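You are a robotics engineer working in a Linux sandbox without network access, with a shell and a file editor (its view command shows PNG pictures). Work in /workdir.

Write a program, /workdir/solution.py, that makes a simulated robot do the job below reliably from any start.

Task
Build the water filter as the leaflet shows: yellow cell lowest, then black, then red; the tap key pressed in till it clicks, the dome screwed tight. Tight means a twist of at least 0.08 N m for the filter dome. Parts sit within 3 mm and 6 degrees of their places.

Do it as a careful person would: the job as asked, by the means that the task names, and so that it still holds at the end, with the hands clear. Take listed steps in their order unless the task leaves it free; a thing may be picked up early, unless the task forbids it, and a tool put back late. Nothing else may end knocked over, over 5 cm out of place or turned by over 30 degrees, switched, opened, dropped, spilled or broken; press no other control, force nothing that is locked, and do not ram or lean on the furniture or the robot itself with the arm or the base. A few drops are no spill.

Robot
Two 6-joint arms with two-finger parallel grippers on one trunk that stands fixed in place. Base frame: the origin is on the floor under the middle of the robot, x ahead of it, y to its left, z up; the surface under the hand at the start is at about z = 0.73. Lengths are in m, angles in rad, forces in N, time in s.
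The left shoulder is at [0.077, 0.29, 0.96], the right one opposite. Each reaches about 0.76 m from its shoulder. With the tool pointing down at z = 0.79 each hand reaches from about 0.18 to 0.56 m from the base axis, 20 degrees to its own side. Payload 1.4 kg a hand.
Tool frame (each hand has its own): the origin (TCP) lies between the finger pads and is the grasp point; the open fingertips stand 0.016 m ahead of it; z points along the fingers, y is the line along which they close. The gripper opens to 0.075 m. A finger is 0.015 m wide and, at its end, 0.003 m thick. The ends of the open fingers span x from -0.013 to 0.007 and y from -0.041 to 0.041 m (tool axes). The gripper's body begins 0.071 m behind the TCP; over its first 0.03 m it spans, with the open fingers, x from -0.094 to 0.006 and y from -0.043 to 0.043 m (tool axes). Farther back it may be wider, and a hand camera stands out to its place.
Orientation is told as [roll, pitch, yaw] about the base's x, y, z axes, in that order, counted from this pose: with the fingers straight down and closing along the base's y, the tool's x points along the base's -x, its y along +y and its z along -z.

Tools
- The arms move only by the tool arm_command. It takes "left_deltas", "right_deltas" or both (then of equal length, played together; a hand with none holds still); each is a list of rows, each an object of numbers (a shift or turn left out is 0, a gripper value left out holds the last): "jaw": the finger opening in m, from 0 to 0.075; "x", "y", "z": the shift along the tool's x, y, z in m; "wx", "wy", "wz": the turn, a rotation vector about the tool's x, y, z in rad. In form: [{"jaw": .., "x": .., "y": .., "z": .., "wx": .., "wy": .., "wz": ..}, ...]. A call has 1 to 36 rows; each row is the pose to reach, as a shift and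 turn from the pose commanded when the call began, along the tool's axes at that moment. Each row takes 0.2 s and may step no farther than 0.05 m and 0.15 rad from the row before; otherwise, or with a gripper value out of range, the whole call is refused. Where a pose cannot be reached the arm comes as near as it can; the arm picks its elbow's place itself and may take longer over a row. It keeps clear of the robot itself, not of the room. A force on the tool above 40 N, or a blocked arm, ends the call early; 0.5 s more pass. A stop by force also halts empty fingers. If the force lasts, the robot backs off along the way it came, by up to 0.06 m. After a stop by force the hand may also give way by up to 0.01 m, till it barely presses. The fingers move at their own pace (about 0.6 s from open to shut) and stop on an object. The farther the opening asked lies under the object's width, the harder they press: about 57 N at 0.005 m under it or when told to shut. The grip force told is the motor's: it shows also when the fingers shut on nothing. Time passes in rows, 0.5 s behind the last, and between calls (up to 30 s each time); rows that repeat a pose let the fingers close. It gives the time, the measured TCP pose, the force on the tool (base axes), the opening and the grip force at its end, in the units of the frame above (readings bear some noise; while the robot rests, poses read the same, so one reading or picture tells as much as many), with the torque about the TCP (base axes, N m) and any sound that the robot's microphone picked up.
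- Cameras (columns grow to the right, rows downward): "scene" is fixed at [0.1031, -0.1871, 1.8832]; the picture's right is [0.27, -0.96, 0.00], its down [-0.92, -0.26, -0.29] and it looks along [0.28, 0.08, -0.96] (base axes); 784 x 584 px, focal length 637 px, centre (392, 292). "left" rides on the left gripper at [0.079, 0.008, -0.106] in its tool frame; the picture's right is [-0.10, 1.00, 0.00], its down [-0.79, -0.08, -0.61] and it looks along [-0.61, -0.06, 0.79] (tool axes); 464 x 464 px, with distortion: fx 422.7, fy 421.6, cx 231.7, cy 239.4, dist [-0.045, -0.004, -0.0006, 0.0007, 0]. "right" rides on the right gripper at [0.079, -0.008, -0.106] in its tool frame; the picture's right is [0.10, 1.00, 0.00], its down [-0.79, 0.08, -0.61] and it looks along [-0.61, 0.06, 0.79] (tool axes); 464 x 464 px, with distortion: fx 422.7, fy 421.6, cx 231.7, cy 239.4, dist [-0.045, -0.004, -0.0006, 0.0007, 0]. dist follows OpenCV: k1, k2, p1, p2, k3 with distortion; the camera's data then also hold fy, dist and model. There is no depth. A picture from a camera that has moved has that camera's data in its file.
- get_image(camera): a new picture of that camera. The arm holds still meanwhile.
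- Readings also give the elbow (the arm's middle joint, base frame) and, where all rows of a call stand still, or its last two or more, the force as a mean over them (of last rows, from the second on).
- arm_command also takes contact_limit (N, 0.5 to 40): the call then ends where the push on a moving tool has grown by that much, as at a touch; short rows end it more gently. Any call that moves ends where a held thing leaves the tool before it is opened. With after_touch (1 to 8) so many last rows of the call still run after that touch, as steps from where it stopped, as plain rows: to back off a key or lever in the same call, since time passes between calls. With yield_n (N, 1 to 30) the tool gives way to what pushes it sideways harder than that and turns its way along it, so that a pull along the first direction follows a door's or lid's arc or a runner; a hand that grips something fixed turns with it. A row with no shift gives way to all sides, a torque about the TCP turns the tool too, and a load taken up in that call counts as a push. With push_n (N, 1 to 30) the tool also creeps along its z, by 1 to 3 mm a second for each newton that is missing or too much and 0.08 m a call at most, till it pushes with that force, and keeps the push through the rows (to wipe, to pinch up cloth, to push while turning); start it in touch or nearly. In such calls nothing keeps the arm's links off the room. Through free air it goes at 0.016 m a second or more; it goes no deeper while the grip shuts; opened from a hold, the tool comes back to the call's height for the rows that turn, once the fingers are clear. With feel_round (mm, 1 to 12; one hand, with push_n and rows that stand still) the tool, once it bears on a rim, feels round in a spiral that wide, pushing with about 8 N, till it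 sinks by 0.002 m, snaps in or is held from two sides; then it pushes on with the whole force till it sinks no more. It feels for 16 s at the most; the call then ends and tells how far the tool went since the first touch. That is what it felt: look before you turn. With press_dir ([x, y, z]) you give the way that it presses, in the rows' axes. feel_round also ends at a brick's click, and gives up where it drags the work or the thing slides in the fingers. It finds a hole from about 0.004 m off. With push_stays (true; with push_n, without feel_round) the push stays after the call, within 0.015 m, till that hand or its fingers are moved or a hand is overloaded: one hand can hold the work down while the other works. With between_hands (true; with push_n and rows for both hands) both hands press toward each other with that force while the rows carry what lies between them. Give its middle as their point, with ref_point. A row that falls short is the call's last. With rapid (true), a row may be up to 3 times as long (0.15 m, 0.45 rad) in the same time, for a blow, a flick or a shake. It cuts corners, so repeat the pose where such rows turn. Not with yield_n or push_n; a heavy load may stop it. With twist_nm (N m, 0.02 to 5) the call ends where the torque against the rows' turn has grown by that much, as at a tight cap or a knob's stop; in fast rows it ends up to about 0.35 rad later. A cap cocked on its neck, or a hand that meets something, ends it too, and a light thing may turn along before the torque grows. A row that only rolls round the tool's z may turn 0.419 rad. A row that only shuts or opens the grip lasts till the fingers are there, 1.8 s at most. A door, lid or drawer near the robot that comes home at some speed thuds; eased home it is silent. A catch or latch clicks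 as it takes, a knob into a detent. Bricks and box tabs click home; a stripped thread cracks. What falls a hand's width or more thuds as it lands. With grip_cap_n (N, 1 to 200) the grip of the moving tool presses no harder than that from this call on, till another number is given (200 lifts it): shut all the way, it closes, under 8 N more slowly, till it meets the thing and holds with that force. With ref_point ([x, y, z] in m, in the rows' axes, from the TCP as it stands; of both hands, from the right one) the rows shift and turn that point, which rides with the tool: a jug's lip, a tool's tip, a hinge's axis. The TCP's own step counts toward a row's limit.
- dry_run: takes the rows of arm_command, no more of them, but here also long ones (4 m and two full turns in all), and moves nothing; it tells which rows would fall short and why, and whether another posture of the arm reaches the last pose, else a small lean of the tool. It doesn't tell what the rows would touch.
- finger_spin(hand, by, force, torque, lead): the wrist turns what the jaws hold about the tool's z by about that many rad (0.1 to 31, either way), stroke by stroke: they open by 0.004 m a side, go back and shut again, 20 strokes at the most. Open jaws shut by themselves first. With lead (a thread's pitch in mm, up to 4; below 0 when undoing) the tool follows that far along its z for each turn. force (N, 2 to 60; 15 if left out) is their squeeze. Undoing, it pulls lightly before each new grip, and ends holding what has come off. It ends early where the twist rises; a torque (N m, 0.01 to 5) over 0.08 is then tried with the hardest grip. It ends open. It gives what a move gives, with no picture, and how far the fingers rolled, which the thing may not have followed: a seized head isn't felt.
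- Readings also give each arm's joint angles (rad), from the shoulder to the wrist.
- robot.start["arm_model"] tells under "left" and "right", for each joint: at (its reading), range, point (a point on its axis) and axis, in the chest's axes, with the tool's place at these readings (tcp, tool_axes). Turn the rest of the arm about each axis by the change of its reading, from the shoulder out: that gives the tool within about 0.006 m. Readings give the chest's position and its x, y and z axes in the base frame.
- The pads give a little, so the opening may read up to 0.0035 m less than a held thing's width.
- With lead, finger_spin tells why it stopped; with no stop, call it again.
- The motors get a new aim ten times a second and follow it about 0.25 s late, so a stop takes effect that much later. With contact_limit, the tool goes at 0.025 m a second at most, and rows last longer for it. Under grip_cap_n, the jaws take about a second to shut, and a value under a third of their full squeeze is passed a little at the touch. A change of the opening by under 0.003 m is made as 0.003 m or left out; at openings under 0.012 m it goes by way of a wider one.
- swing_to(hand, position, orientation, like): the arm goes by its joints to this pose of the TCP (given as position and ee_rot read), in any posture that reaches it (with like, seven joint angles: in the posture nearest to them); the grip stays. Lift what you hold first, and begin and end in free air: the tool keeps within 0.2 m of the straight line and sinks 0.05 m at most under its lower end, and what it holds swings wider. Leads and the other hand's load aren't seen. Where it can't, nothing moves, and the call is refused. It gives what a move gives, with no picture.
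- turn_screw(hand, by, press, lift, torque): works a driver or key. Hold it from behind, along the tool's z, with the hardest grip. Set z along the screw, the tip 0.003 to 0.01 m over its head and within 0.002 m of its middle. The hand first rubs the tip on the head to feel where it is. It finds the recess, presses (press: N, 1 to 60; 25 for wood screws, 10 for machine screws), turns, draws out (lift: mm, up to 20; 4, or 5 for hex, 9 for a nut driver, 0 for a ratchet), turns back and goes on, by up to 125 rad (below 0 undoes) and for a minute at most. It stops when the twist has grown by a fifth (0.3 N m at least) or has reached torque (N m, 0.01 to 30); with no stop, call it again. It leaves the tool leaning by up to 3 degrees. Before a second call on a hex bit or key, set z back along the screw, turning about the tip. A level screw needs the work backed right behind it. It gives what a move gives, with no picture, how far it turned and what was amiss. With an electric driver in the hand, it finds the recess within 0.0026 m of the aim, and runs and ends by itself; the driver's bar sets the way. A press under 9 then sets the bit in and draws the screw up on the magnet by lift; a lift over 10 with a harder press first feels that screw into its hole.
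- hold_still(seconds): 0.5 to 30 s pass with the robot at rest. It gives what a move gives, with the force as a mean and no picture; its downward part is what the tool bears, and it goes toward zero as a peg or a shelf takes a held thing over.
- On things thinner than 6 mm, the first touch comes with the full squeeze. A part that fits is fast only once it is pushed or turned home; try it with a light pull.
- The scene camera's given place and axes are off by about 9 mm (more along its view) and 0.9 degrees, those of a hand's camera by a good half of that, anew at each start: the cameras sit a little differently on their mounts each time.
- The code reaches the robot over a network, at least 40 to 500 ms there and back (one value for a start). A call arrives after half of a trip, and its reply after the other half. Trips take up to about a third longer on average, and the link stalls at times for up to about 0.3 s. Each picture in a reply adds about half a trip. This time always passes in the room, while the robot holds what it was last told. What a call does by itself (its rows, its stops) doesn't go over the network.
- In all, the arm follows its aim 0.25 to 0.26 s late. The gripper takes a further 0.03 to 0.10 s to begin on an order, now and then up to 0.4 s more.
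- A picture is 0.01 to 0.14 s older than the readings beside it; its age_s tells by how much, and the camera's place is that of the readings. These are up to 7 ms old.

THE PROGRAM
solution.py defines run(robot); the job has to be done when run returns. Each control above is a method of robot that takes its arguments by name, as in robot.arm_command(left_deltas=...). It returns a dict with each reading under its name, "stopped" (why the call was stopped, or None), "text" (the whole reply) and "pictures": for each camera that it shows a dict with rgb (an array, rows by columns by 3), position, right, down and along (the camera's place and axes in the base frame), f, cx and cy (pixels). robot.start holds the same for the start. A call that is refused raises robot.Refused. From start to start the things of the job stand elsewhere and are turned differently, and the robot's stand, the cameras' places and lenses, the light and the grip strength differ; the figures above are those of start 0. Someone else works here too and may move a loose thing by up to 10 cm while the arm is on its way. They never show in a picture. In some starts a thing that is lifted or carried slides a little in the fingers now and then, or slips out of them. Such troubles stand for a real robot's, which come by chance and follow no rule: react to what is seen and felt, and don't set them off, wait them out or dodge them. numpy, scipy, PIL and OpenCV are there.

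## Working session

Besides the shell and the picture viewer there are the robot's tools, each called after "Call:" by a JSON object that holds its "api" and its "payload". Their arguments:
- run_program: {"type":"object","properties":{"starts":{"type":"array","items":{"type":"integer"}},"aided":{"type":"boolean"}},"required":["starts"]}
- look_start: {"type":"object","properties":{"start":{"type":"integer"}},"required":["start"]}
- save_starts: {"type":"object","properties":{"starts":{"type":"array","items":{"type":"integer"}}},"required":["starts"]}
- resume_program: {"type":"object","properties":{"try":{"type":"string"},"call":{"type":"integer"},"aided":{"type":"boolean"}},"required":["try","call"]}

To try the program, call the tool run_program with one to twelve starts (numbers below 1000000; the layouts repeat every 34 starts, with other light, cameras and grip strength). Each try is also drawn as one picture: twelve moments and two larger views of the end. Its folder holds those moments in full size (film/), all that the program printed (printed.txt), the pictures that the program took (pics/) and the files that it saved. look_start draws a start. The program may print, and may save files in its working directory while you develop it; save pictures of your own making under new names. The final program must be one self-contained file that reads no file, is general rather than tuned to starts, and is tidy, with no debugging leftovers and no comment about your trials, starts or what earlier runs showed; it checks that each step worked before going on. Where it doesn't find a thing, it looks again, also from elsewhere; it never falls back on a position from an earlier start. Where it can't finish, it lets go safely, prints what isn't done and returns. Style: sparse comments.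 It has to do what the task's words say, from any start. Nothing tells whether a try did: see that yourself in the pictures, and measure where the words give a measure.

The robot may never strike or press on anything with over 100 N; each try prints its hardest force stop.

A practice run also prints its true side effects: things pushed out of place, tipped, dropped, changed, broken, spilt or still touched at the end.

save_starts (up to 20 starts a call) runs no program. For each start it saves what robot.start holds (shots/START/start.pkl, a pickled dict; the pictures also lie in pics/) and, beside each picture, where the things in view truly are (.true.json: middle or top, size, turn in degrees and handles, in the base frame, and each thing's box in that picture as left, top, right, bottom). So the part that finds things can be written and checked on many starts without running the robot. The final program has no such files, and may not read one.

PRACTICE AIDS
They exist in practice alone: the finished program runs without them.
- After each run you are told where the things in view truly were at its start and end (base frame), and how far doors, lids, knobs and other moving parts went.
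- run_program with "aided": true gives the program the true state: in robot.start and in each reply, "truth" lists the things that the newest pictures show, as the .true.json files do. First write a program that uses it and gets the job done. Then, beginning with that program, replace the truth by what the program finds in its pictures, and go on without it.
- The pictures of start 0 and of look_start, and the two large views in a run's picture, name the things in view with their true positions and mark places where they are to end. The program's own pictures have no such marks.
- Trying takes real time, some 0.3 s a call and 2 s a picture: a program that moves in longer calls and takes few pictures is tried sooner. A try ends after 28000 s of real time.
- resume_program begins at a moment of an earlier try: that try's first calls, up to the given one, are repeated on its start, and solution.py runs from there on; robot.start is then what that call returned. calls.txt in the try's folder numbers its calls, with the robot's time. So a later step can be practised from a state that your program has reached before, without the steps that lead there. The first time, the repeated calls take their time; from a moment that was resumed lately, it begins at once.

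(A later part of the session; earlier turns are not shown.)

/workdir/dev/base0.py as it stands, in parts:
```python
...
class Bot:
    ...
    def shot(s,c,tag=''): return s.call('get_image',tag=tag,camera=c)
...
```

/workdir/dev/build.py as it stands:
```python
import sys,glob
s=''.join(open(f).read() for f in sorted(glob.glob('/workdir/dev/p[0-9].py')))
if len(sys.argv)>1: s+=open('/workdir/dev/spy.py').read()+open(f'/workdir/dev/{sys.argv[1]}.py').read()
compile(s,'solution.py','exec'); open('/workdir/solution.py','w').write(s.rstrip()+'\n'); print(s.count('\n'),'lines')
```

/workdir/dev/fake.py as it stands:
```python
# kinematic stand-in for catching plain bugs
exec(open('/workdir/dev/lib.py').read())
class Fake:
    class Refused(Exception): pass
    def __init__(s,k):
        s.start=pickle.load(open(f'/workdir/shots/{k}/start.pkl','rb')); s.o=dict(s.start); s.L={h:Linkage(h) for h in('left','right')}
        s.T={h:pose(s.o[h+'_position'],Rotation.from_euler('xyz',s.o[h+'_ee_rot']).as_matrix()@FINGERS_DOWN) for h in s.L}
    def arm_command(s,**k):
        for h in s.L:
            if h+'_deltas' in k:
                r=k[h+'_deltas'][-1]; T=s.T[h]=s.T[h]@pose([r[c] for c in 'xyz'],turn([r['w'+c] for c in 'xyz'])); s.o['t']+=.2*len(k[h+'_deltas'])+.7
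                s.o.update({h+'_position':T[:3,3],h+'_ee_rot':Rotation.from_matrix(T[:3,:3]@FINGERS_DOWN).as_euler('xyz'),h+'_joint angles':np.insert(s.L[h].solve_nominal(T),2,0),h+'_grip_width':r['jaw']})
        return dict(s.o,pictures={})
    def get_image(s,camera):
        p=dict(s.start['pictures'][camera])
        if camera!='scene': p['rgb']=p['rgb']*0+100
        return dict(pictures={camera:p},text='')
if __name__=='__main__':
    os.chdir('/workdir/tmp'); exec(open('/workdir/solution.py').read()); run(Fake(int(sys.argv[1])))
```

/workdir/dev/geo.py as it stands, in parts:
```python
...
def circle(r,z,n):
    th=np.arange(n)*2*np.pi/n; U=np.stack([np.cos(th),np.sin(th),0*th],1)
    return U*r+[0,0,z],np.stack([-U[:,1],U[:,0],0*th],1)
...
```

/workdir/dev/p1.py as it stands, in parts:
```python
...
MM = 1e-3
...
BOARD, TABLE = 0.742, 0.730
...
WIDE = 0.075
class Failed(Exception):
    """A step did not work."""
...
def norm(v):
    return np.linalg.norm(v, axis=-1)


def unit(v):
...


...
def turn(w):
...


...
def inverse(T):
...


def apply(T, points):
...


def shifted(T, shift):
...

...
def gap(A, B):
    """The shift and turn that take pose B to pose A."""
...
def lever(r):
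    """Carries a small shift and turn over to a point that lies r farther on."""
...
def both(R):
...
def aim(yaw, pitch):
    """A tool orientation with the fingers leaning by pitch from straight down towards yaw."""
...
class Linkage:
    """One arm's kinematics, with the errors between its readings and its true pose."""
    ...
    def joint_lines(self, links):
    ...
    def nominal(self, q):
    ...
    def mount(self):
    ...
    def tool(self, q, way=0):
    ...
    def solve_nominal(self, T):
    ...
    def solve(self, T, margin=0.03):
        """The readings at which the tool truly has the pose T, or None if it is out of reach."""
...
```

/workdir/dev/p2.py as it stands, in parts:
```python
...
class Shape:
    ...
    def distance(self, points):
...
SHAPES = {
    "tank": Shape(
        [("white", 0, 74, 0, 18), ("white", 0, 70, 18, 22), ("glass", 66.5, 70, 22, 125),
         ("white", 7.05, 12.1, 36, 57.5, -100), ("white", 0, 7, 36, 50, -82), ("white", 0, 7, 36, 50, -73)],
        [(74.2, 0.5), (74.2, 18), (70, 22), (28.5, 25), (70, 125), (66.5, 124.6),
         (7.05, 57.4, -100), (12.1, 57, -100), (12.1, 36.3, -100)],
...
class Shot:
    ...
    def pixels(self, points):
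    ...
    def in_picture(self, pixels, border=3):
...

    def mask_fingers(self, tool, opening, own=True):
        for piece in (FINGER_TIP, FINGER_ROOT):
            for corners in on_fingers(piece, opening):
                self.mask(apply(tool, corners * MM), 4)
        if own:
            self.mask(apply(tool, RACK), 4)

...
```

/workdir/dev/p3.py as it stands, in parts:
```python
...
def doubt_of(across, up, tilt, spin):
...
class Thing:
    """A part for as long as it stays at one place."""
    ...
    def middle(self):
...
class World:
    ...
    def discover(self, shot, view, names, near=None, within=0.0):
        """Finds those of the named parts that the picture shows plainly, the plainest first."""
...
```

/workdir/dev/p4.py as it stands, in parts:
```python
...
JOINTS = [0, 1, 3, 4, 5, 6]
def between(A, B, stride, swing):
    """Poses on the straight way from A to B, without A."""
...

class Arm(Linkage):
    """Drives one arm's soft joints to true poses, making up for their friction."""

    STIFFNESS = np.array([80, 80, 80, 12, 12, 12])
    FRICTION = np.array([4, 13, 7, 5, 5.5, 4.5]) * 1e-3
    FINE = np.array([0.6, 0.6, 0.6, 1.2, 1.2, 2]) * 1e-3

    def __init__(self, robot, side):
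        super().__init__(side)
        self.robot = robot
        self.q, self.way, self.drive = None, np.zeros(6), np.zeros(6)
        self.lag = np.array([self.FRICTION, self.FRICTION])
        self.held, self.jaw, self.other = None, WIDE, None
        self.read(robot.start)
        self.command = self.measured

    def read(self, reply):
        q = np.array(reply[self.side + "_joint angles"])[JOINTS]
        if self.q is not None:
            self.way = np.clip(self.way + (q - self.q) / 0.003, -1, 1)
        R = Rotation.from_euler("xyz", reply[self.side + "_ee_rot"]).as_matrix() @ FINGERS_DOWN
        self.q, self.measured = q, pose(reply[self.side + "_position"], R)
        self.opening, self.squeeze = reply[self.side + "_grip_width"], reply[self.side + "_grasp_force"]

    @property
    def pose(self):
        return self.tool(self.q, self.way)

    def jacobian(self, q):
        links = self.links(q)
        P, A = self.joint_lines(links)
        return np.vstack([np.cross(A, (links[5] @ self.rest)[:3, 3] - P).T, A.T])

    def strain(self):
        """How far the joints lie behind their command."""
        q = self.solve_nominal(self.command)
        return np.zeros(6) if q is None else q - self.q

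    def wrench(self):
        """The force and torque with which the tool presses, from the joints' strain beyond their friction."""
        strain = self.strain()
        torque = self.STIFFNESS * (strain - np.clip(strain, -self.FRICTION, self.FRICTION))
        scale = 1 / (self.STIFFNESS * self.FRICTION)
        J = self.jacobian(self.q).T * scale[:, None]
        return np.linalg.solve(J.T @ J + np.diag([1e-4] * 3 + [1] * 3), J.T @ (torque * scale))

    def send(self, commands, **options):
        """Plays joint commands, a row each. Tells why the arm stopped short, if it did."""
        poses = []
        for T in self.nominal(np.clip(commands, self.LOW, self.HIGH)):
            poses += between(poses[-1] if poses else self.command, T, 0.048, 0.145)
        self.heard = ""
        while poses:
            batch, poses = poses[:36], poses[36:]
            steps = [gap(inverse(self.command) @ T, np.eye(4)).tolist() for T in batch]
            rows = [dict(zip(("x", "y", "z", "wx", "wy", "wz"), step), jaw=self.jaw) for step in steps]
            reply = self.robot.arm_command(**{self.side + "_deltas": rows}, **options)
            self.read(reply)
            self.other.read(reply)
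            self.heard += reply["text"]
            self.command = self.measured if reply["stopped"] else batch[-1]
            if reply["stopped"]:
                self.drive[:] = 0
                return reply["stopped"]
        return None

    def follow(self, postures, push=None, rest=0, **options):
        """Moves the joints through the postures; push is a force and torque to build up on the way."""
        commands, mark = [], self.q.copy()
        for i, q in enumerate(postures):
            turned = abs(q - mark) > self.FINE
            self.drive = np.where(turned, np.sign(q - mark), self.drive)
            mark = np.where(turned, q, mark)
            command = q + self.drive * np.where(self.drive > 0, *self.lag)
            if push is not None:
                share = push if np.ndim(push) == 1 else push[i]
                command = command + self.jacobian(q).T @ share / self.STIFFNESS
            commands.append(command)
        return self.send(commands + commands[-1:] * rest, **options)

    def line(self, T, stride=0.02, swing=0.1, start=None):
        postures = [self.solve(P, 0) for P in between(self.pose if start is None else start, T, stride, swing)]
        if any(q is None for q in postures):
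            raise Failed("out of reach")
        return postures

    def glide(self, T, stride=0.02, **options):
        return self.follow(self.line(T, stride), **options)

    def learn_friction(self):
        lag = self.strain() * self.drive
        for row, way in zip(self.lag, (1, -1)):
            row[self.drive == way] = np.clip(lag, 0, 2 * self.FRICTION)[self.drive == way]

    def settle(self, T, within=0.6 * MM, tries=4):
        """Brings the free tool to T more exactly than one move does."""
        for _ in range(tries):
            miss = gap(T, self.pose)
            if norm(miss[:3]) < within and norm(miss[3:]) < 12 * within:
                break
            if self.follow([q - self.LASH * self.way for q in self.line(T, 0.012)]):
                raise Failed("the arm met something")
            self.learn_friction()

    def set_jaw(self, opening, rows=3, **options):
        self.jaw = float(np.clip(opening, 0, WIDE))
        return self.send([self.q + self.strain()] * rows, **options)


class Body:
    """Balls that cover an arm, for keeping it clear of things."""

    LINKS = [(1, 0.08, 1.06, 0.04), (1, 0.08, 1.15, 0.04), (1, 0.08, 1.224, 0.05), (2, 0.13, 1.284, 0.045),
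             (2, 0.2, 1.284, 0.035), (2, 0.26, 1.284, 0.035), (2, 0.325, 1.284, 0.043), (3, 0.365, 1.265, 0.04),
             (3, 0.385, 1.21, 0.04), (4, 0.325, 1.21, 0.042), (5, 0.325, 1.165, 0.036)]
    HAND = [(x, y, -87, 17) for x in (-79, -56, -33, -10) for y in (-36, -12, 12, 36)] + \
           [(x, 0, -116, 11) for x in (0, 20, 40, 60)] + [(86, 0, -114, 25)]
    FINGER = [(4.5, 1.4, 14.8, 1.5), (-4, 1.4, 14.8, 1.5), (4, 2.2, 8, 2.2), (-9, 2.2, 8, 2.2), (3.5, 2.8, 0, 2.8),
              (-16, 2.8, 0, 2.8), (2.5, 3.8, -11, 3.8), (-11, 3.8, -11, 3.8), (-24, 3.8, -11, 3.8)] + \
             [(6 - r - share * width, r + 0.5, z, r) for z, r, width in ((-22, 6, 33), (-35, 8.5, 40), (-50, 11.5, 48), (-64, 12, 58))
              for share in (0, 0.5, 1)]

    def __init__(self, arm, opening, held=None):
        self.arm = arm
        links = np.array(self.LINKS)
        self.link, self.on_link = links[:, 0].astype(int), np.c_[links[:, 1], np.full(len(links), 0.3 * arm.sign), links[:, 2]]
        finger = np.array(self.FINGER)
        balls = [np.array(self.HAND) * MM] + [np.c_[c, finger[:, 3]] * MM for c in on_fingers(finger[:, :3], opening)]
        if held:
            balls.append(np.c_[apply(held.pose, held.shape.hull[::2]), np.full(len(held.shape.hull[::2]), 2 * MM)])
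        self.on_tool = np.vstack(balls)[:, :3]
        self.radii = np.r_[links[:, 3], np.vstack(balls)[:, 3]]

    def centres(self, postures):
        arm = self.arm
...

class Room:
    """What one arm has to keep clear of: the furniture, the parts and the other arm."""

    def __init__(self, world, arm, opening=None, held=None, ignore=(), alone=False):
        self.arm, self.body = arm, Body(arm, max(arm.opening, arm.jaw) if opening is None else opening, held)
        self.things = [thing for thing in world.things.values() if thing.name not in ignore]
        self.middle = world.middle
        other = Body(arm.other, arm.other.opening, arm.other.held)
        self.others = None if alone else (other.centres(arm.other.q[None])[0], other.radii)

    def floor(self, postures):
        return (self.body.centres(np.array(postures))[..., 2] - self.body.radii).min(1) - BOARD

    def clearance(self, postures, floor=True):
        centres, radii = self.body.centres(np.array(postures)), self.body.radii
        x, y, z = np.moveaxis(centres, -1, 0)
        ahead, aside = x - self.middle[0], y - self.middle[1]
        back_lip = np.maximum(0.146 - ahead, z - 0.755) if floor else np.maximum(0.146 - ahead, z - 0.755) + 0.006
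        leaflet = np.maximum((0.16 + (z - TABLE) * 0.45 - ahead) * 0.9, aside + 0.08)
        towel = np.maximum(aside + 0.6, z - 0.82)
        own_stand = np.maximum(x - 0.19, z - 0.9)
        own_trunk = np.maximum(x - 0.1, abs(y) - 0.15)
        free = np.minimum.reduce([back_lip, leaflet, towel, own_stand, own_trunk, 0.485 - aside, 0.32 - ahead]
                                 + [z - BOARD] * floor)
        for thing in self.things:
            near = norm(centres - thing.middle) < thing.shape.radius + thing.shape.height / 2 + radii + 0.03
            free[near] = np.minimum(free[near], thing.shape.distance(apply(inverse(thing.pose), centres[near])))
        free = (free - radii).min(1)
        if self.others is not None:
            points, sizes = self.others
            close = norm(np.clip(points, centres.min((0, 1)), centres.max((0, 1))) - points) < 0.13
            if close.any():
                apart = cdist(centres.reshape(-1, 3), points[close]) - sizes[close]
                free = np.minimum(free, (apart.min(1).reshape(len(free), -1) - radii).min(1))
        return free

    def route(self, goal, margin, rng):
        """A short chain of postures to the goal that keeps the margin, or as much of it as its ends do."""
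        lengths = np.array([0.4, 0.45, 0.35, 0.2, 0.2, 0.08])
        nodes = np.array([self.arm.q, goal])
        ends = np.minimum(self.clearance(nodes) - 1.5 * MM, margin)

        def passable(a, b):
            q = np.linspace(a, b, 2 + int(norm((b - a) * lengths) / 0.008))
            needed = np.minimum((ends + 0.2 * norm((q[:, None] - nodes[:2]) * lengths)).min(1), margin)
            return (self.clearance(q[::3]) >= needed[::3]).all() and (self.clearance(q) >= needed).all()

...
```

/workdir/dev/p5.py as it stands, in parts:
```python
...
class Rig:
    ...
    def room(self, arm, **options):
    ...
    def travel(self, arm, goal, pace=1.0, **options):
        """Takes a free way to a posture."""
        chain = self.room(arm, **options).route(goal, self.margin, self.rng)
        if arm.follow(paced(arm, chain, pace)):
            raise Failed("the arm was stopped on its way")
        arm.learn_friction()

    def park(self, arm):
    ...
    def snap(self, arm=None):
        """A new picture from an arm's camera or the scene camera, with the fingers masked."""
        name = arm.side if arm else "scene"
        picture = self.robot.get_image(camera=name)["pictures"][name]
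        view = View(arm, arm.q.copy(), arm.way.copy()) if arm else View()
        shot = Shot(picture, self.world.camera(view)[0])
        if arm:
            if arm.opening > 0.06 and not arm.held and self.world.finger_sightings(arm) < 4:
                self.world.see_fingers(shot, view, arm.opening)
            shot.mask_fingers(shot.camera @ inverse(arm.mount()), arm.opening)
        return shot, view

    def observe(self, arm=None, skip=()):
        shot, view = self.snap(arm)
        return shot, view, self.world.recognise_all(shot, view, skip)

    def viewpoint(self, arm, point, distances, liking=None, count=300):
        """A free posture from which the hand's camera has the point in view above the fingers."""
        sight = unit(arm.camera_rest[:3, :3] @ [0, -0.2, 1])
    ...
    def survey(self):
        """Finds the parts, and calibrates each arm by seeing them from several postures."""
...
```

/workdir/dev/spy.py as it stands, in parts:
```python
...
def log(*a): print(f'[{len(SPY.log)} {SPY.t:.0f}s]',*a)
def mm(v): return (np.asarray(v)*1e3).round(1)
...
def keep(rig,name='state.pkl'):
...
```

Call:
{"api": "run_program", "payload": {"starts": [0,7]}}

```text
start 0: the program ran to its end; ended at 234 s after 137 calls; force stops 0; side effects: none; picture: runs/008_start0/film.png
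truly, at the start (base frame, m): mineral stone case middle [0.52, 0.14, 0.765], turned -90.0 degrees; filter deck middle [0.385, 0.175, 0.755], turned -90.0 degrees; cartridge sleeve middle [0.303, -0.02, 0.774], turned 49.0 degrees; sand cell middle [0.319, -0.194, 0.752], turned -147.0 degrees; charcoal cell middle [0.585, -0.145, 0.752], turned 146.0 degrees; resin cell middle [0.581, -0.255, 0.752], turned -18.0 degrees; tank ring middle [0.385, 0.363, 0.784], turned -84.0 degrees; tank lid middle [0.452, -0.419, 0.761], turned -134.0 degrees; tap key middle [0.365, -0.25, 0.752], turned -9.0 degrees; filter dome middle [0.489, -0.141, 0.771], turned 179.0 degrees; filter tank middle [0.461, 0.0, 0.804], turned -90.0 degrees; teak board middle [0.46, 0.0, 0.742], turned -90.0 degrees; red checked towel middle [0.424, -0.737, 0.751], its own corners [[0.417, -0.645, 0.731], [0.355, -0.778, 0.731], [0.43, -0.826, 0.741], [0.454, -0.665, 0.731]], 25% lying open; wooden tray middle [-0.02, -0.615, 0.741], turned 0.0 degrees
truly, at the end (base frame, m): mineral stone case middle [0.52, 0.14, 0.765], turned -90.0 degrees; filter deck middle [0.385, 0.175, 0.755], turned -90.0 degrees; cartridge sleeve middle [0.303, -0.02, 0.774], turned 49.0 degrees; sand cell middle [0.319, -0.194, 0.752], turned -147.0 degrees; charcoal cell middle [0.585, -0.145, 0.752], turned 146.0 degrees; resin cell middle [0.581, -0.255, 0.752], turned -18.0 degrees; tank ring middle [0.385, 0.363, 0.784], turned -84.0 degrees; tank lid middle [0.452, -0.419, 0.761], turned -134.0 degrees; tap key middle [0.365, -0.25, 0.752], turned -9.0 degrees; filter dome middle [0.489, -0.141, 0.771], turned 179.0 degrees; filter tank middle [0.461, 0.0, 0.804], turned -90.0 degrees; teak board middle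 [0.46, 0.0, 0.742], turned -90.0 degrees; filter leaflet middle [0.749, -0.329, 0.863], turned -90.0 degrees
slow       [ 5.4  8.5 -0.5 -5.6  9.6  6.4] [1.9 2.  4.1 5.4 4.9 1.9] xyz [-0.3 -2.   3.5] [1.1 0.9 1. ]
[34 67s] dith1      [-1.1 -1.  -4.  -0.4  0.6 -0.1] [1.1 3.3 8.1 4.1 1.1 2.3] xyz [-1.2 -0.1 -1.8] [0.7 0.9 2.2]
[42 93s] dith2      [ 0.4  0.5  0.8 -0.9  0.9 -1.1] [1.1 2.6 1.9 2.6 1.2 1.9] xyz [-0.  -0.   0.4] [0.5 0.4 1.3]
[55 103s] creep 1 18.7 [ 3.  5.  7.  8. 21. 21. 21. 21. 21. 21. 21. 24.]
[68 114s] creep 3 6.6 [-0. 10. 10. 10. 14. 14. 14. 17. 17. 17. 21. 21.]
[69 120s] rest [2. 0. 0. 0. 0. 0.]
[78 131s] fast       [ 5.9 10.5 -5.6 -7.2  7.2  5.3] [3.4 5.  2.6 1.7 1.7 3.3] xyz [-2.6 -1.2  1.6] [0.3 1.  1. ]
[86 142s] mid        [ 5.1  7.  -3.9 -7.7  8.   5.3] [2.8 2.7 3.1 2.  2.3 1.3] xyz [-2.5 -0.8  1. ] [1.1 0.6 0.3]
[94 161s] slow       [ 6.1  8.5 -6.1 -7.2  9.2  7.5] [1.1 1.1 2.9 1.7 2.1 1.2] xyz [-3.  -1.1  0.9] [0.9 0.2 0.5]
[102 181s] dith1      [ 0.9  1.   0.1 -2.2  3.   3. ] [2.1 1.3 1.4 2.2 0.4 0.9] xyz [-0.4  0.   0.3] [0.7 0.7 0.6]
[110 208s] dith2      [-0.1 -0.3  2.6 -3.9  0.7 -0.2] [0.5 1.4 0.9 1.3 1.4 0.4] xyz [-0.1  0.2  0.5] [0.1 0.2 0.4]
[123 218s] creep 1 4.7 [ 0.  0.  0.  0.  2.  2.  3. 15. 15. 15. 15. 17.]
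[136 228s] creep 3 -2.3 [-0. -0. -0. -0. -0. -0.  9.  9.  9. 12. 12. 21.]
[137 234s] rest [0. 0. 0. 0. 0. 0.]
t: 228.5
left_position: [0.2369, 0.3145, 0.999]
left_ee_rot: [0.019, -0.092, 0.049]
left_wrist_force: [0.7, -0.2, 0.0]
left_ft_torque: [0.02, 0.0, -0.01]
left_grip_width: 0.0749
left_grasp_force: 0.1
left_joint angles: [-0.061, -0.274, 0.0, 1.974, 1.349, 1.588, -0.012]
left_elbow: [0.009, 0.297, 1.2141]
right_position: [0.3543, -0.2508, 0.8582]
right_ee_rot: [-0.009, -0.211, 0.007]
right_wrist_force: [0.0, -0.6, 0.0]
right_ft_torque: [0.0, -0.03, 0.0]
right_grip_width: 0.0749
right_grasp_force: 0.0
right_joint angles: [0.166, 0.183, 0.0, 2.112, 0.639, 1.613, 0.155]
right_elbow: [0.1269, -0.289, 1.2201]
right joints allow a turn about the tool's z of: [1.92, -2.269]
chest position: [0.0001, 0.0001, 0.9599]
chest axes: [[1.0, 0.0, 0.0], [0.0, 1.0, 0.0], [0.0, 0.0, 1.0]]
dict_keys(['stopped', 'text', 't', 'left_position', 'left_ee_rot', 'left_wrist_force', 'left_ft_torque', 'left_grip_width', 'left_grasp_force', 'left_joint angles', 'left_elbow', 'right_position', 'right_ee_rot', 'right_wrist_force', 'right_ft_torque', 'right_grip_width', 'right_grasp_force', 'right_joint angles', 'right_elbow', "right joints allow a turn about the tool's z of", 'chest position', 'chest axes', 'pictures', 'call', 'tag', 'args'])
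cpu 1

start 7: the program ran to its end; ended at 257 s after 137 calls; force stops 0; side effects: none; picture: runs/008_start7/film.png
truly, at the start (base frame, m): mineral stone case middle [0.483, 0.204, 0.765], turned -4.0 degrees; filter deck middle [0.335, 0.225, 0.755], turned -90.0 degrees; cartridge sleeve middle [0.544, 0.342, 0.774], turned 83.0 degrees; sand cell middle [0.55, -0.324, 0.752], turned -154.0 degrees; charcoal cell middle [0.317, -0.127, 0.752], turned 60.0 degrees; resin cell middle [0.452, -0.172, 0.752], turned 21.0 degrees; tank ring middle [0.365, 0.436, 0.784], turned -172.0 degrees; tank lid middle [0.301, -0.293, 0.761], turned 150.0 degrees; tap key middle [0.288, -0.074, 0.752], turned -114.0 degrees; filter dome middle [0.253, 0.018, 0.771], turned -55.0 degrees; filter tank middle [0.411, 0.05, 0.804], turned -90.0 degrees; teak board middle [0.41, 0.05, 0.742], turned -90.0 degrees
truly, at the end (base frame, m): mineral stone case middle [0.483, 0.204, 0.765], turned -4.0 degrees; filter deck middle [0.335, 0.225, 0.755], turned -90.0 degrees; cartridge sleeve middle [0.544, 0.342, 0.774], turned 83.0 degrees; sand cell middle [0.55, -0.324, 0.752], turned -154.0 degrees; charcoal cell middle [0.317, -0.127, 0.752], turned 60.0 degrees; resin cell middle [0.452, -0.172, 0.752], turned 21.0 degrees; tank ring middle [0.365, 0.436, 0.784], turned -172.0 degrees; tank lid middle [0.301, -0.293, 0.761], turned 150.0 degrees; tap key middle [0.288, -0.074, 0.752], turned -114.0 degrees; filter dome middle [0.253, 0.018, 0.771], turned -55.0 degrees; filter tank middle [0.411, 0.05, 0.804], turned -90.0 degrees; teak board middle [0.41, 0.05, 0.742], turned -90.0 degrees; filter leaflet middle [0.691, -0.26, 0.863], turned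 -90.0 degrees; red checked towel middle [0.374, -0.687, 0.751], its own corners [[0.367, -0.595, 0.731], [0.305, -0.728, 0.731], [0.38, -0.776, 0.741], [0.404, -0.615, 0.731]], 25% lying open
    [ 2.7 10.7 -3.2 -6.1  4.9  4.7] [1.7 2.1 5.4 2.6 2.2 0.5] xyz [-1.3 -1.9  3.6] [0.4 1.1 0.9]
[34 70s] dith1      [-1.6  0.7  3.  -5.6  0.4  2.7] [1.3 1.  4.7 2.1 0.9 1.7] xyz [-1.   0.2  0.9] [0.5 0.7 1. ]
[42 98s] dith2      [ 0.7 -3.   4.5 -2.4 -0.1 -0.8] [2.1 2.9 3.7 1.9 1.  1. ] xyz [ 0.5 -0.  -0.2] [1.1 0.8 0.4]
[55 111s] creep 1 10.7 [ 4.  4.  4.  4. 13. 13. 13. 13. 13. 20. 20. 20.]
[68 124s] creep 3 -2.4 [-0. -0. -2.  3.  5.  5.  5.  5.  5. 19. 19. 19.]
[69 130s] rest [0. 0. 0. 0. 0. 0.]
[78 143s] fast       [ 4.6 10.5 -8.4 -4.7  4.7  7. ] [3.2 2.2 2.1 1.2 1.  2.9] xyz [-3.  -1.4  1. ] [0.5 0.9 0.2]
[86 156s] mid        [ 6.4  8.7 -7.1 -6.4  7.7  7. ] [1.2 2.5 3.5 1.3 1.4 1.8] xyz [-3.1 -1.4  0.8] [0.7 0.5 0.3]
[94 175s] slow       [ 6.6  6.2 -3.4 -7.4  7.2  9.8] [2.9 0.9 2.1 3.5 2.2 2.9] xyz [-2.3 -1.5  0.9] [0.4 0.7 0.4]
[102 198s] dith1      [ 1.1  0.5 -0.1 -1.7  0.2  2. ] [1.3 2.6 2.9 1.  0.9 1.7] xyz [-0.4 -0.4  0.1] [0.7 0.3 0.2]
[110 226s] dith2      [ 2.4  0.2  0.6 -2.7  0.7  3. ] [0.  1.7 2.6 2.  2.4 1.7] xyz [-0.3 -0.8  0.2] [1.  0.4 0.9]
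[123 238s] creep 1 8.7 [ 0.  0.  4.  6.  6. 12. 12. 12. 16. 18. 18. 23.]
[136 251s] creep 3 4.7 [-0. -0. -0.  4.  9. 11. 11. 14. 14. 18. 18. 21.]
[137 257s] rest [0. 0. 0. 0. 0. 0.]
t: 251.3
left_position: [0.2358, 0.3128, 0.9985]
left_ee_rot: [0.019, -0.082, 0.045]
left_wrist_force: [0.1, 0.3, 0.5]
left_ft_torque: [-0.03, 0.0, -0.02]
left_grip_width: 0.0749
left_grasp_force: 0.1
left_joint angles: [-0.052, -0.269, 0.0, 1.972, 1.356, 1.59, -0.007]
left_elbow: [0.0099, 0.297, 1.2139]
right_position: [0.3524, -0.2514, 0.8577]
right_ee_rot: [-0.012, -0.204, 0.005]
right_wrist_force: [-1.0, -0.1, 0.2]
right_ft_torque: [0.01, 0.04, -0.03]
right_grip_width: 0.0749
right_grasp_force: 0.1
right_joint angles: [0.166, 0.183, 0.0, 2.112, 0.646, 1.614, 0.157]
right_elbow: [0.1269, -0.2891, 1.2199]
right joints allow a turn about the tool's z of: [1.92, -2.269]
chest position: [-0.0001, -0.0001, 0.9599]
chest axes: [[1.0, 0.0, 0.0], [0.0, 1.0, 0.0], [0.0, 0.0, 1.0]]
dict_keys(['stopped', 'text', 't', 'left_position', 'left_ee_rot', 'left_wrist_force', 'left_ft_torque', 'left_grip_width', 'left_grasp_force', 'left_joint angles', 'left_elbow', 'right_position', 'right_ee_rot', 'right_wrist_force', 'right_ft_torque', 'right_grip_width', 'right_grasp_force', 'right_joint angles', 'right_elbow', "right joints allow a turn about the tool's z of", 'chest position', 'chest axes', 'pictures', 'call', 'tag', 'args'])
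cpu 1
```

```bash
cd /workdir
cat > tmp/r1.py <<'E'
exec(open('/workdir/dev/lib.py').read())
for side in ('left','right'):
  K=Linkage(side)
  for x in (.43,.48,.53):
    for y in (0,.05,.1):
        s=''
        for p in (0,.15,.3,.45,.6,.75):
            ok=[]
            for yaw in np.radians(np.arange(-180,180,5)):
                R=aim(yaw,p); T=pose(np.array([x,y,.742+.091+.0524+.012+.008])-R@[0,0,.016],R)
                if K.solve(T,.08) is not None: ok.append(round(math.degrees(yaw)))
            s+=f' p{p}:'+(f'{min(ok)}..{max(ok)}({len(ok)*5})' if ok else '-')
        print(side,x,y,s)
E
python tmp/r1.py
```

```text
left 0.43 0  p0:-155..75(30) p0.15:-95..20(120) p0.3:-120..40(165) p0.45:-120..40(165) p0.6:-120..40(165) p0.75:-120..40(165)
left 0.43 0.05  p0:-150..80(110) p0.15:-145..80(230) p0.3:-130..60(195) p0.45:-125..55(185) p0.6:-120..50(175) p0.75:-115..50(170)
left 0.43 0.1  p0:-145..90(240) p0.15:-140..85(230) p0.3:-135..80(220) p0.45:-125..70(200) p0.6:-120..65(190) p0.75:-115..60(180)
left 0.48 0  p0:- p0.15:- p0.3:-75..5(85) p0.45:-100..30(135) p0.6:-105..35(145) p0.75:-110..35(150)
left 0.48 0.05  p0:- p0.15:- p0.3:-100..40(145) p0.45:-105..45(155) p0.6:-110..45(160) p0.75:-110..45(160)
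left 0.48 0.1  p0:-140..90(60) p0.15:-115..65(185) p0.3:-110..60(175) p0.45:-110..60(175) p0.6:-110..55(170) p0.75:-105..55(165)
left 0.53 0  p0:- p0.15:- p0.3:- p0.45:-60..-5(60) p0.6:-85..20(110) p0.75:-95..30(130)
left 0.53 0.05  p0:- p0.15:- p0.3:- p0.45:-80..25(110) p0.6:-95..35(135) p0.75:-95..40(140)
left 0.53 0.1  p0:- p0.15:- p0.3:-70..25(100) p0.45:-90..45(140) p0.6:-95..50(150) p0.75:-95..50(150)
right 0.43 0  p0:-75..155(30) p0.15:-20..95(120) p0.3:-40..120(165) p0.45:-40..120(165) p0.6:-40..120(165) p0.75:-40..120(165)
right 0.43 0.05  p0:- p0.15:- p0.3:-10..95(110) p0.45:-25..110(140) p0.6:-30..115(150) p0.75:-30..115(150)
right 0.43 0.1  p0:- p0.15:- p0.3:- p0.45:5..90(90) p0.6:-10..105(120) p0.75:-20..110(135)
right 0.48 0  p0:- p0.15:- p0.3:-5..75(85) p0.45:-30..100(135) p0.6:-35..105(145) p0.75:-35..110(150)
right 0.48 0.05  p0:- p0.15:- p0.3:- p0.45:0..80(85) p0.6:-20..95(120) p0.75:-25..105(135)
right 0.48 0.1  p0:- p0.15:- p0.3:- p0.45:- p0.6:5..80(80) p0.75:-10..95(110)
right 0.53 0  p0:- p0.15:- p0.3:- p0.45:5..60(60) p0.6:-20..85(110) p0.75:-30..95(130)
right 0.53 0.05  p0:- p0.15:- p0.3:- p0.45:- p0.6:5..70(70) p0.75:-15..85(105)
right 0.53 0.1  p0:- p0.15:- p0.3:- p0.45:- p0.6:- p0.75:5..75(75)
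```

```bash
cd /workdir && python - <<'E'
s=open('dev/p4.py').read()
a=s.index('class Arm(Linkage)'); b=s.index('class Body')
s=s[:a]+'''class Arm(Linkage):
    """Drives one arm's soft joints to true poses, making up for their friction."""

    STIFFNESS = np.array([80, 80, 80, 12, 12, 12])
    FRICTION = np.array([5, 9, 6, 7, 7, 6]) * 1e-3
    FINE = np.array([0.6, 0.6, 0.6, 1.2, 1.2, 2]) * 1e-3

    def __init__(self, robot, side):
        super().__init__(side)
        self.robot = robot
        self.q, self.way, self.drive, self.trim = None, np.zeros(6), np.zeros(6), np.zeros(6)
        self.held, self.jaw, self.other, self.heard = None, WIDE, None, ""
        self.read(robot.start)
        self.command = self.nominal(self.q)

    def read(self, reply):
        q = np.array(reply[self.side + "_joint angles"])[JOINTS]
        if self.q is not None:
            self.way = np.clip(self.way + (q - self.q) / 0.003, -1, 1)
        self.q, self.opening = q, reply[self.side + "_grip_width"]

    @property
    def pose(self):
        return self.tool(self.q, self.way)

    def jacobian(self, q):
        links = self.links(q)
        P, A = self.joint_lines(links)
        return np.vstack([np.cross(A, (links[5] @ self.rest)[:3, 3] - P).T, A.T])

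    def strain(self):
        """How far the joints lie behind their command."""
        q = self.solve_nominal(self.command)
        return np.zeros(6) if q is None else q - self.q

    def wrench(self):
        """The force and torque with which the tool presses, from the joints' strain."""
        scale = 1 / (self.STIFFNESS * self.FRICTION)
        J = self.jacobian(self.q).T * scale[:, None]
        torque = self.STIFFNESS * (self.strain() - self.trim)
        return np.linalg.solve(J.T @ J + np.diag([1e-3] * 3 + [4] * 3), J.T @ (torque * scale))

    def send(self, commands, **options):
        """Plays joint commands, a row each. Tells why the arm stopped short, if it did."""
        poses = []
        for T in self.nominal(np.clip(commands, self.LOW, self.HIGH)):
            poses += between(poses[-1] if poses else self.command, T, 0.048, 0.145)
        while poses:
            batch, poses = poses[:36], poses[36:]
            steps = [gap(inverse(self.command) @ T, np.eye(4)).tolist() for T in batch]
            rows = [dict(zip(("x", "y", "z", "wx", "wy", "wz"), step), jaw=self.jaw) for step in steps]
            reply = self.robot.arm_command(**{self.side + "_deltas": rows}, **options)
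            self.read(reply)
            self.other.read(reply)
            self.heard += reply["text"]
            self.command = self.nominal(self.q) if reply["stopped"] else batch[-1]
            if reply["stopped"]:
                self.drive[:] = 0
                return reply["stopped"]
        return None

    def follow(self, postures, push=np.zeros(6), **options):
        """Moves the joints through the postures, pressing with a force and torque (or one for each posture)."""
        commands, mark = [], self.q.copy()
        for q, load in zip(postures, np.broadcast_to(push, (len(postures), 6))):
            turned = abs(q - mark) > self.FINE
            self.drive = np.where(turned, np.sign(q - mark), self.drive)
            mark = np.where(turned, q, mark)
            commands.append(q + self.drive * self.FRICTION + self.trim + self.jacobian(q).T @ load / self.STIFFNESS)
        return self.send(commands, **options)

    def line(self, *poses, stride=0.02, swing=0.1):
        """Postures on the straight ways from the present pose through the given ones."""
        postures = [self.solve(T, 0) for A, B in itertools.pairwise([self.pose, *poses])
                    for T in between(A, B, stride, swing)]
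        if any(q is None for q in postures):
            raise Failed("out of reach")
        return postures

    def glide(self, *poses, stride=0.02):
        if self.follow(self.line(*poses, stride=stride)):
            raise Failed("the arm met something")

    def learn_sag(self, share=0.4):
        self.trim += share * np.clip(self.strain() - self.trim - self.drive * self.FRICTION, -0.02, 0.02)

    def settle(self, T, within=1.2 * MM, tries=3):
        """Brings the free tool to T more exactly than one move does."""
        for _ in range(tries):
            if norm(gap(T, self.pose)[:3]) < within:
                break
            self.learn_sag(0.6)
            self.glide(shifted(T, 4 * MM * Z), T, stride=0.004)

    def set_jaw(self, opening, rows=3, **options):
        self.jaw = float(np.clip(opening, 0, WIDE))
        return self.send([self.q + self.trim] * rows, **options)


'''+s[b:]
s=s.replace("[(x, 0, -116, 11) for x in (0, 20, 40, 60)] + [(86, 0, -114, 25)]","[(x, 0, -122, 11) for x in (0, 20, 40, 60)] + [(86, 0, -115, 20)]")
s=s.replace("(-64, 12, 58))","(-64, 12, 74))")
s=s.replace('''        self.radii = np.r_[links[:, 3], np.vstack(balls)[:, 3]]
''','''        self.radii = np.r_[links[:, 3], np.vstack(balls)[:, 3]]
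        self.tips = np.r_[np.zeros(len(links), bool), self.on_tool[:, 2] > -0.04]
''')
a=s.index('class Room'); b=s.index('    def route')
s=s[:a]+'''class Room:
    """What one arm has to keep clear of: the furniture, the parts and the other arm.

    The fingertips need no margin from the parts named in snug, nor then from the board.
    """

    def __init__(self, world, arm, opening=None, held=None, ignore=(), snug=(), alone=False):
        self.arm, self.body = arm, Body(arm, max(arm.opening, arm.jaw) if opening is None else opening, held)
        self.things = [thing for thing in world.things.values() if thing.name not in ignore]
        self.middle, self.snug = world.middle, snug
        other = Body(arm.other, arm.other.opening, arm.other.held)
        self.others = None if alone else (other.centres(arm.other.q[None])[0], other.radii)

    def clearance(self, postures):
        centres, radii = self.body.centres(np.array(postures)), self.body.radii
        give = np.broadcast_to(self.body.tips * 0.015 * bool(self.snug), centres.shape[:2])
        x, y, z = np.moveaxis(centres, -1, 0)
        ahead, aside = x - self.middle[0], y - self.middle[1]
        back_lip = np.maximum(0.146 - ahead, z - 0.755) + give / 2
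        leaflet = np.maximum((0.16 + (z - TABLE) * 0.45 - ahead) * 0.9, aside + 0.08)
        towel = np.maximum(aside + 0.6, z - 0.82)
        own_stand = np.maximum(x - 0.19, z - 0.9)
        own_trunk = np.maximum(x - 0.1, abs(y) - 0.15)
        free = np.minimum.reduce([z - BOARD + give, back_lip, leaflet, towel, own_stand, own_trunk,
                                  0.485 - aside, 0.32 - ahead])
        for thing in self.things:
            near = norm(centres - thing.middle) < thing.shape.radius + thing.shape.height / 2 + radii + 0.03
            apart = thing.shape.distance(apply(inverse(thing.pose), centres[near]))
            free[near] = np.minimum(free[near], apart + give[near] * (thing.name in self.snug))
        free = (free - radii).min(1)
        if self.others is not None:
            points, sizes = self.others
            close = norm(np.clip(points, centres.min((0, 1)), centres.max((0, 1))) - points) < 0.13
            if close.any():
                apart = cdist(centres.reshape(-1, 3), points[close]) - sizes[close]
                free = np.minimum(free, (apart.min(1).reshape(len(free), -1) - radii).min(1))
        return free

'''+s[b:]
open('dev/p4.py','w').write(s)
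s=open('dev/p5.py').read()
s=s.replace("        arm.learn_friction()\n","        arm.learn_sag()\n")
s=s.replace('''            shot.mask_fingers(shot.camera @ inverse(arm.mount()), arm.opening)
        return shot, view
''','''            shot.mask_fingers(shot.camera @ inverse(arm.mount()), arm.opening)
        for other in self.arms:
            if other is not arm:
                body = Body(other, other.opening)
                shot.mask_balls(body.centres(other.q[None])[0][~body.tips], body.radii[~body.tips])
                if shot.depth(other.pose[:3, 3]) > 0.1:
                    shot.mask_fingers(other.pose, other.opening, own=False)
        return shot, view
''')
open('dev/p5.py','w').write(s)
s=open('dev/p2.py').read()
s=s.replace('''    def mask_fingers(self''','''    def mask_balls(self, centres, radii):
        for pixel, depth, radius in zip(self.pixels(centres), self.depth(centres), radii):
            if depth > radius and self.in_picture(pixel, -300):
                cv2.circle(self.masked, pixel.astype(int).tolist(), int(radius * self.focal[0] / depth) + 2, 1, -1)
        self.cache.clear()

    def mask_fingers(self''')
open('dev/p2.py','w').write(s)
E
cat > dev/p6.py <<'E'


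# ---------------------------------------------------------------- handling parts

class Joint:
    """How a round part is held and where it goes, in millimetres.

    The fingertips go to the height tips, aside from the axis, where the part has that width.
    The part sits at the height seat on its base, depth below where it first meets it.
    """

    def __init__(self, tips, width, base, seat, depth, radius, lean, aside=0):
        self.base, self.lean = base, lean
        self.tips, self.width, self.seat, self.depth, self.radius, self.aside = \
            np.array([tips, width, seat, depth, radius, aside]) * MM
        self.opening = min(self.width + 0.024, WIDE)

    def holds(self, pitch):
        """Poses of the part in the tool's frame."""
        R = aim(0, pitch)
        return [inverse(pose(Z * self.tips + Y * aside - R @ [-MM, 0, 16 * MM], R)) for aside in {self.aside, -self.aside}]


JOINTS_OF = {
    "case": Joint(34, 14, "tank", 22, 3, 27.3, 0.05),
    "deck": Joint(17.5, 50, "tank", 117, 8, 66, 0.05),
    "sleeve": Joint(56.5, 49, "deck", -26, 52.4, 20.6, 0.11),
    "yellow": Joint(12, 33, "sleeve", 2.7, 62.3, 16.5, 0.13),
    "black": Joint(12, 33, "sleeve", 22.7, 42.3, 16.5, 0.13),
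    "red": Joint(12, 33, "sleeve", 42.7, 22.3, 16.5, 0.13),
    "dome": Joint(12, 58, "sleeve", 52.4, 12.6, 24.6, -0.06),
    "ring": Joint(62, 3.5, "deck", 12.8, 7.7, 70, 0.05, aside=68.2),
    "lid": Joint(19, 25, "ring", 77, 8, 66, 0.05),
}
SPINS = [pose(R=turn(Z * a * math.pi / 12)) for a in range(24)]
SLIDE = np.diag(np.array([1.5 * MM, 0.4 * MM, 1.5 * MM, 0.012, 0.04, 0.012]) ** 2)


class Handler(Rig):
    """Picks parts up and puts them down."""

    def rate(self, arm, hands, rise, **room):
        """How well the arm can come down by rise to each of the tool poses; minus infinity where it can't."""
        ways = [[arm.solve(shifted(T, Z * h), 0.06) for h in (0, rise)] for T in hands]
        able = [i for i, way in enumerate(ways) if all(q is not None for q in way)]
        rates = np.full(len(hands), -np.inf)
        if able:
            q = np.array([[ways[i][0], sum(ways[i]) / 2, ways[i][1]] for i in able])
            free = self.room(arm, alone=True, held=None, **room).clearance(q.reshape(-1, 6)).reshape(-1, 3).min(1)
            leeway = np.minimum(q - arm.LOW, arm.HIGH - q).min((1, 2))
            ease = (np.minimum(free / 0.015, 1) + 0.7 * np.minimum(leeway / 0.35, 1)
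                    - 0.15 * abs(q[:, 0, 4] - math.pi / 2) - 0.08 * abs(q[:, 0, 5]))
            rates[able] = np.where(free > 2 * MM, ease, -np.inf)
        return rates

    def rise(self, name):
        return SHAPES[name].height - JOINTS_OF[name].tips + 0.03

    def rate_picks(self, arm, thing, hold):
        hands = [thing.pose @ S @ inverse(hold) for S in SPINS]
        return self.rate(arm, hands, self.rise(thing.name), opening=JOINTS_OF[thing.name].opening, snug=[thing.name])

    def rate_puts(self, arm, name, goal, hold):
        joint = JOINTS_OF[name]
        hands = [goal @ S @ inverse(hold) for S in SPINS]
        return self.rate(arm, hands, max(self.rise(name), min(joint.depth, joint.tips) + 0.02),
                         opening=joint.width + 0.012, ignore=[name], snug=[*self.built, "tank"])

    def plan(self, thing, goal):
        """The arm, hold and spin with which the thing is best taken to be put at the goal."""
        options = []
        for arm, pitch in itertools.product(self.arms, np.arange(0, 0.76, 0.125)):
            for hold in JOINTS_OF[thing.name].holds(pitch):
                picks = self.rate_picks(arm, thing, hold)
                if picks.max() > -np.inf:
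                    puts = self.rate_puts(arm, thing.name, goal, hold)
                    roomy = np.isfinite(puts).mean() * (2 if thing.name == "dome" else 0.5)
                    options.append((0.7 * picks.max() + puts.max() + roomy - 0.6 * pitch, arm, hold, SPINS[picks.argmax()]))
        return max(options, key=lambda o: o[0], default=[-np.inf])

    def pick(self, thing, arm, hold, spin):
        joint = JOINTS_OF[thing.name]
        self.park(arm.other)
        arm.jaw = joint.opening
        self.travel(arm, arm.solve(shifted(thing.pose @ spin @ inverse(hold), Z * self.rise(thing.name)), 0))
        if thing.name not in self.observe(arm)[2]:
            raise Failed(f"the {thing.name} is not where it was")
        hand = thing.pose @ spin @ inverse(hold)
        arm.glide(shifted(hand, 8 * MM * Z), shifted(hand, 4 * MM * Z), hand, stride=0.012)
        arm.settle(hand, 1.5 * MM)
        arm.set_jaw(0, 5)
        if abs(arm.opening + 1.5 * MM - joint.width) > 3.5 * MM:
            raise Failed(f"the {thing.name} is not in the fingers")
        taken = inverse(arm.pose) @ thing.pose @ spin
        taken = shifted(taken, Y * (hold - taken)[1, 3])
        arm.held = Thing(thing.name, taken, SLIDE)
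        del self.things[thing.name]
        arm.glide(shifted(hand, 0.03 * Z), stride=0.012)

    def gauge(self, arm, cameras):
        """Measures the held part and the things around it in the same pictures."""
        held, hand = arm.held, arm.pose
        L = both(hand[:3, :3]) @ lever(held.pose[:3, 3] - 0.01 * Z)
        part = self.things[held.name] = Thing(held.name, hand @ held.pose, L @ SLIDE @ L.T)
        for camera in cameras:
            self.observe(camera)
        del self.things[held.name]
        held.pose = inverse(arm.pose) @ part.pose
        return part.seen

    def watch(self, arm, point):
        """Brings the arm's camera to where it sees the point from the side of the other arm's camera."""
        across = unit((point - (arm.other.pose @ arm.other.mount())[:3, 3])[:2])

        def liking(q, T):
            sight = unit(point - apply(T, arm.camera_rest[:3, 3]))
            return 3 * abs(np.linalg.det([sight[:2], across]))

        self.travel(arm, self.viewpoint(arm, point, (0.22, 0.32), liking, 400))

    def renew(self, name, T=None, across=1.5 * MM, up=0.3 * MM, tilt=0.004):
        old = self.things.get(name)
        self.things[name] = Thing(name, old.pose if T is None else T, doubt_of(across, up, tilt, 0.02 if name == "tank" else 0.001))

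    def seat(self, name):
        joint = JOINTS_OF[name]
        return pose(apply(self.things[joint.base].pose, Z * joint.seat))

    def goal(self, name):
        """Where the part is let go."""
        joint = JOINTS_OF[name]
        return shifted(self.seat(name), Z * max(joint.depth - joint.tips + 3.5 * MM, 0))

    def enter(self, arm, spin, toward, bias):
        """Dips the part's edge into its seat, lets it centre itself and rights it. Tells how far it is from home."""
        name, grip = arm.held.name, inverse(arm.held.pose)
        joint, home = JOINTS_OF[name], self.goal(name) @ spin
        mouth = shifted(self.seat(name), Z * joint.depth) @ spin
        tilted = turn(np.cross(Z, toward) * joint.lean) @ mouth[:3, :3]
        dip = joint.radius * abs(joint.lean)
        way = [pose(mouth[:3, 3] + toward * x + Z * z, tilted) for x, z in
               ((-bias, dip + 4 * MM), (-bias, dip + MM), (-bias, -MM), (0.4 * bias, -dip - MM))]
        way += [shifted(mouth, -Z * (dip + 2 * MM))]
        if way[-1][2, 3] > home[2, 3]:
            way += [home]
        arm.glide(way[0] @ grip, stride=0.006)
        arm.settle(way[0] @ grip)
        postures = arm.line(*[T @ grip for T in way[1:]], stride=0.0025, swing=0.02)
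        postures += postures[-1:] * 2
        arm.follow(postures, np.outer(np.clip(np.arange(len(postures)) - len(postures) + 5, 0, 3), -np.eye(6)[2]))
        return gap(arm.pose @ arm.held.pose, self.goal(name) @ spin)

    def hover(self, arm):
        name = arm.held.name
        joint = JOINTS_OF[name]
        spin = SPINS[self.rate_puts(arm, name, self.goal(name), arm.held.pose).argmax()]
        above = shifted(self.seat(name), Z * (joint.depth + 0.012)) @ spin @ inverse(arm.held.pose)
        start = shifted(above, Z * (0.11 if name == "case" else 0.02))
        self.travel(arm, arm.solve(start, 0))
        arm.glide(above, stride=0.012)
        arm.learn_sag()
        return spin

    def release(self, arm):
        name = arm.held.name
        joint = JOINTS_OF[name]
        arm.set_jaw(joint.width + 0.012, 4)
        arm.held, arm.trim = None, np.zeros(6)
        arm.glide(shifted(arm.pose, Z * (0.08 if name == "case" else self.rise(name))), stride=0.012)
E
cat > dev/x3.py <<'E'
def rel(a,b): return mm(gap(a,b))
@spied
def run(robot):
    rig=Handler(robot); rig.built=[]; rig.survey(); log('found',len(rig.things)); robot.tag='job'
    for name in ('case','deck','sleeve','yellow','black','red','dome'):
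        robot.tag=name; J=JOINTS_OF[name]
        for k in range(3):
            try:
                if name not in rig.things:
                    for a in rig.arms: rig.park(a)
                    rig.world.discover(*rig.snap(),[name])
                sc,arm,hold,spin=rig.plan(rig.things[name],rig.goal(name))
                rig.pick(rig.things[name],arm,hold,spin); break
            except Failed as e: log(e); rig.things.pop(name,None)
        log(name,arm.side,'rate %.2f pitch %.2f w %.1f'%(sc,math.acos(-hold[2,2]),arm.opening*1e3),'taken',rel(arm.held.pose,hold))
        spin=rig.hover(arm); r=arm.strain()-arm.drive*arm.FRICTION; j=arm.jacobian(arm.q)[2]/arm.STIFFNESS
        h0=arm.held.pose; w=r@j/(j@j)
        for n in rig.built+['tank']: rig.renew(n)
        f=lambda:gap(arm.pose@arm.held.pose,rig.seat(name)@spin)
        e0=f(); n1=rig.gauge(arm,[arm]); e1=f()
        try: rig.watch(arm.other,apply(rig.seat(name),Z*J.depth)); n2=rig.gauge(arm,[arm.other,arm])
        except Failed as e: n2=str(e)
        log('  load %.1f'%w,'own',n1,mm(e1-e0)[:5],'both',n2,mm(f()-e0)[:5])
        for k in range(3):
            u=unit(arm.pose[:3,0]*[1,1,0]); u=turn(Z*k*2)@u
            e=rig.enter(arm,spin,u,.002); log('  enter',mm(e)[:5],'F',arm.wrench().round(1)[:3])
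            if e[2]<.002 or name=='dome': break
            arm.glide(shifted(rig.seat(name),Z*(J.depth+.012))@spin@inverse(arm.held.pose),stride=.006); rig.gauge(arm,[arm.other,arm])
        if name=='dome': break
        rig.release(arm); rig.renew(name,rig.seat(name),up=.002,tilt=.03); rig.built.append(name)
        s=[name in rig.observe(a)[2] for a in (arm,arm.other)]
        tr=robot.truth; log('  seen',s,rel(rig.things[name].pose,rig.seat(name))[:5],'true',mm(np.array(tr[name]['centre'])-tr['tank']['centre']))
    keep(rig)
E
python dev/build.py x3 && timeout 500 python dev/fake.py 0 2>&1 | tail -20
```

```text
1420 lines
[35 52s] found 9
[37 54s] the case is not where it was
[41 60s] the case is not where it was
[45 66s] the case is not where it was
Traceback (most recent call last):
  File "<string>", line 1380, in run
  File "<string>", line 1402, in run
AttributeError: 'NoneType' object has no attribute 'pose'

cpu 31
```

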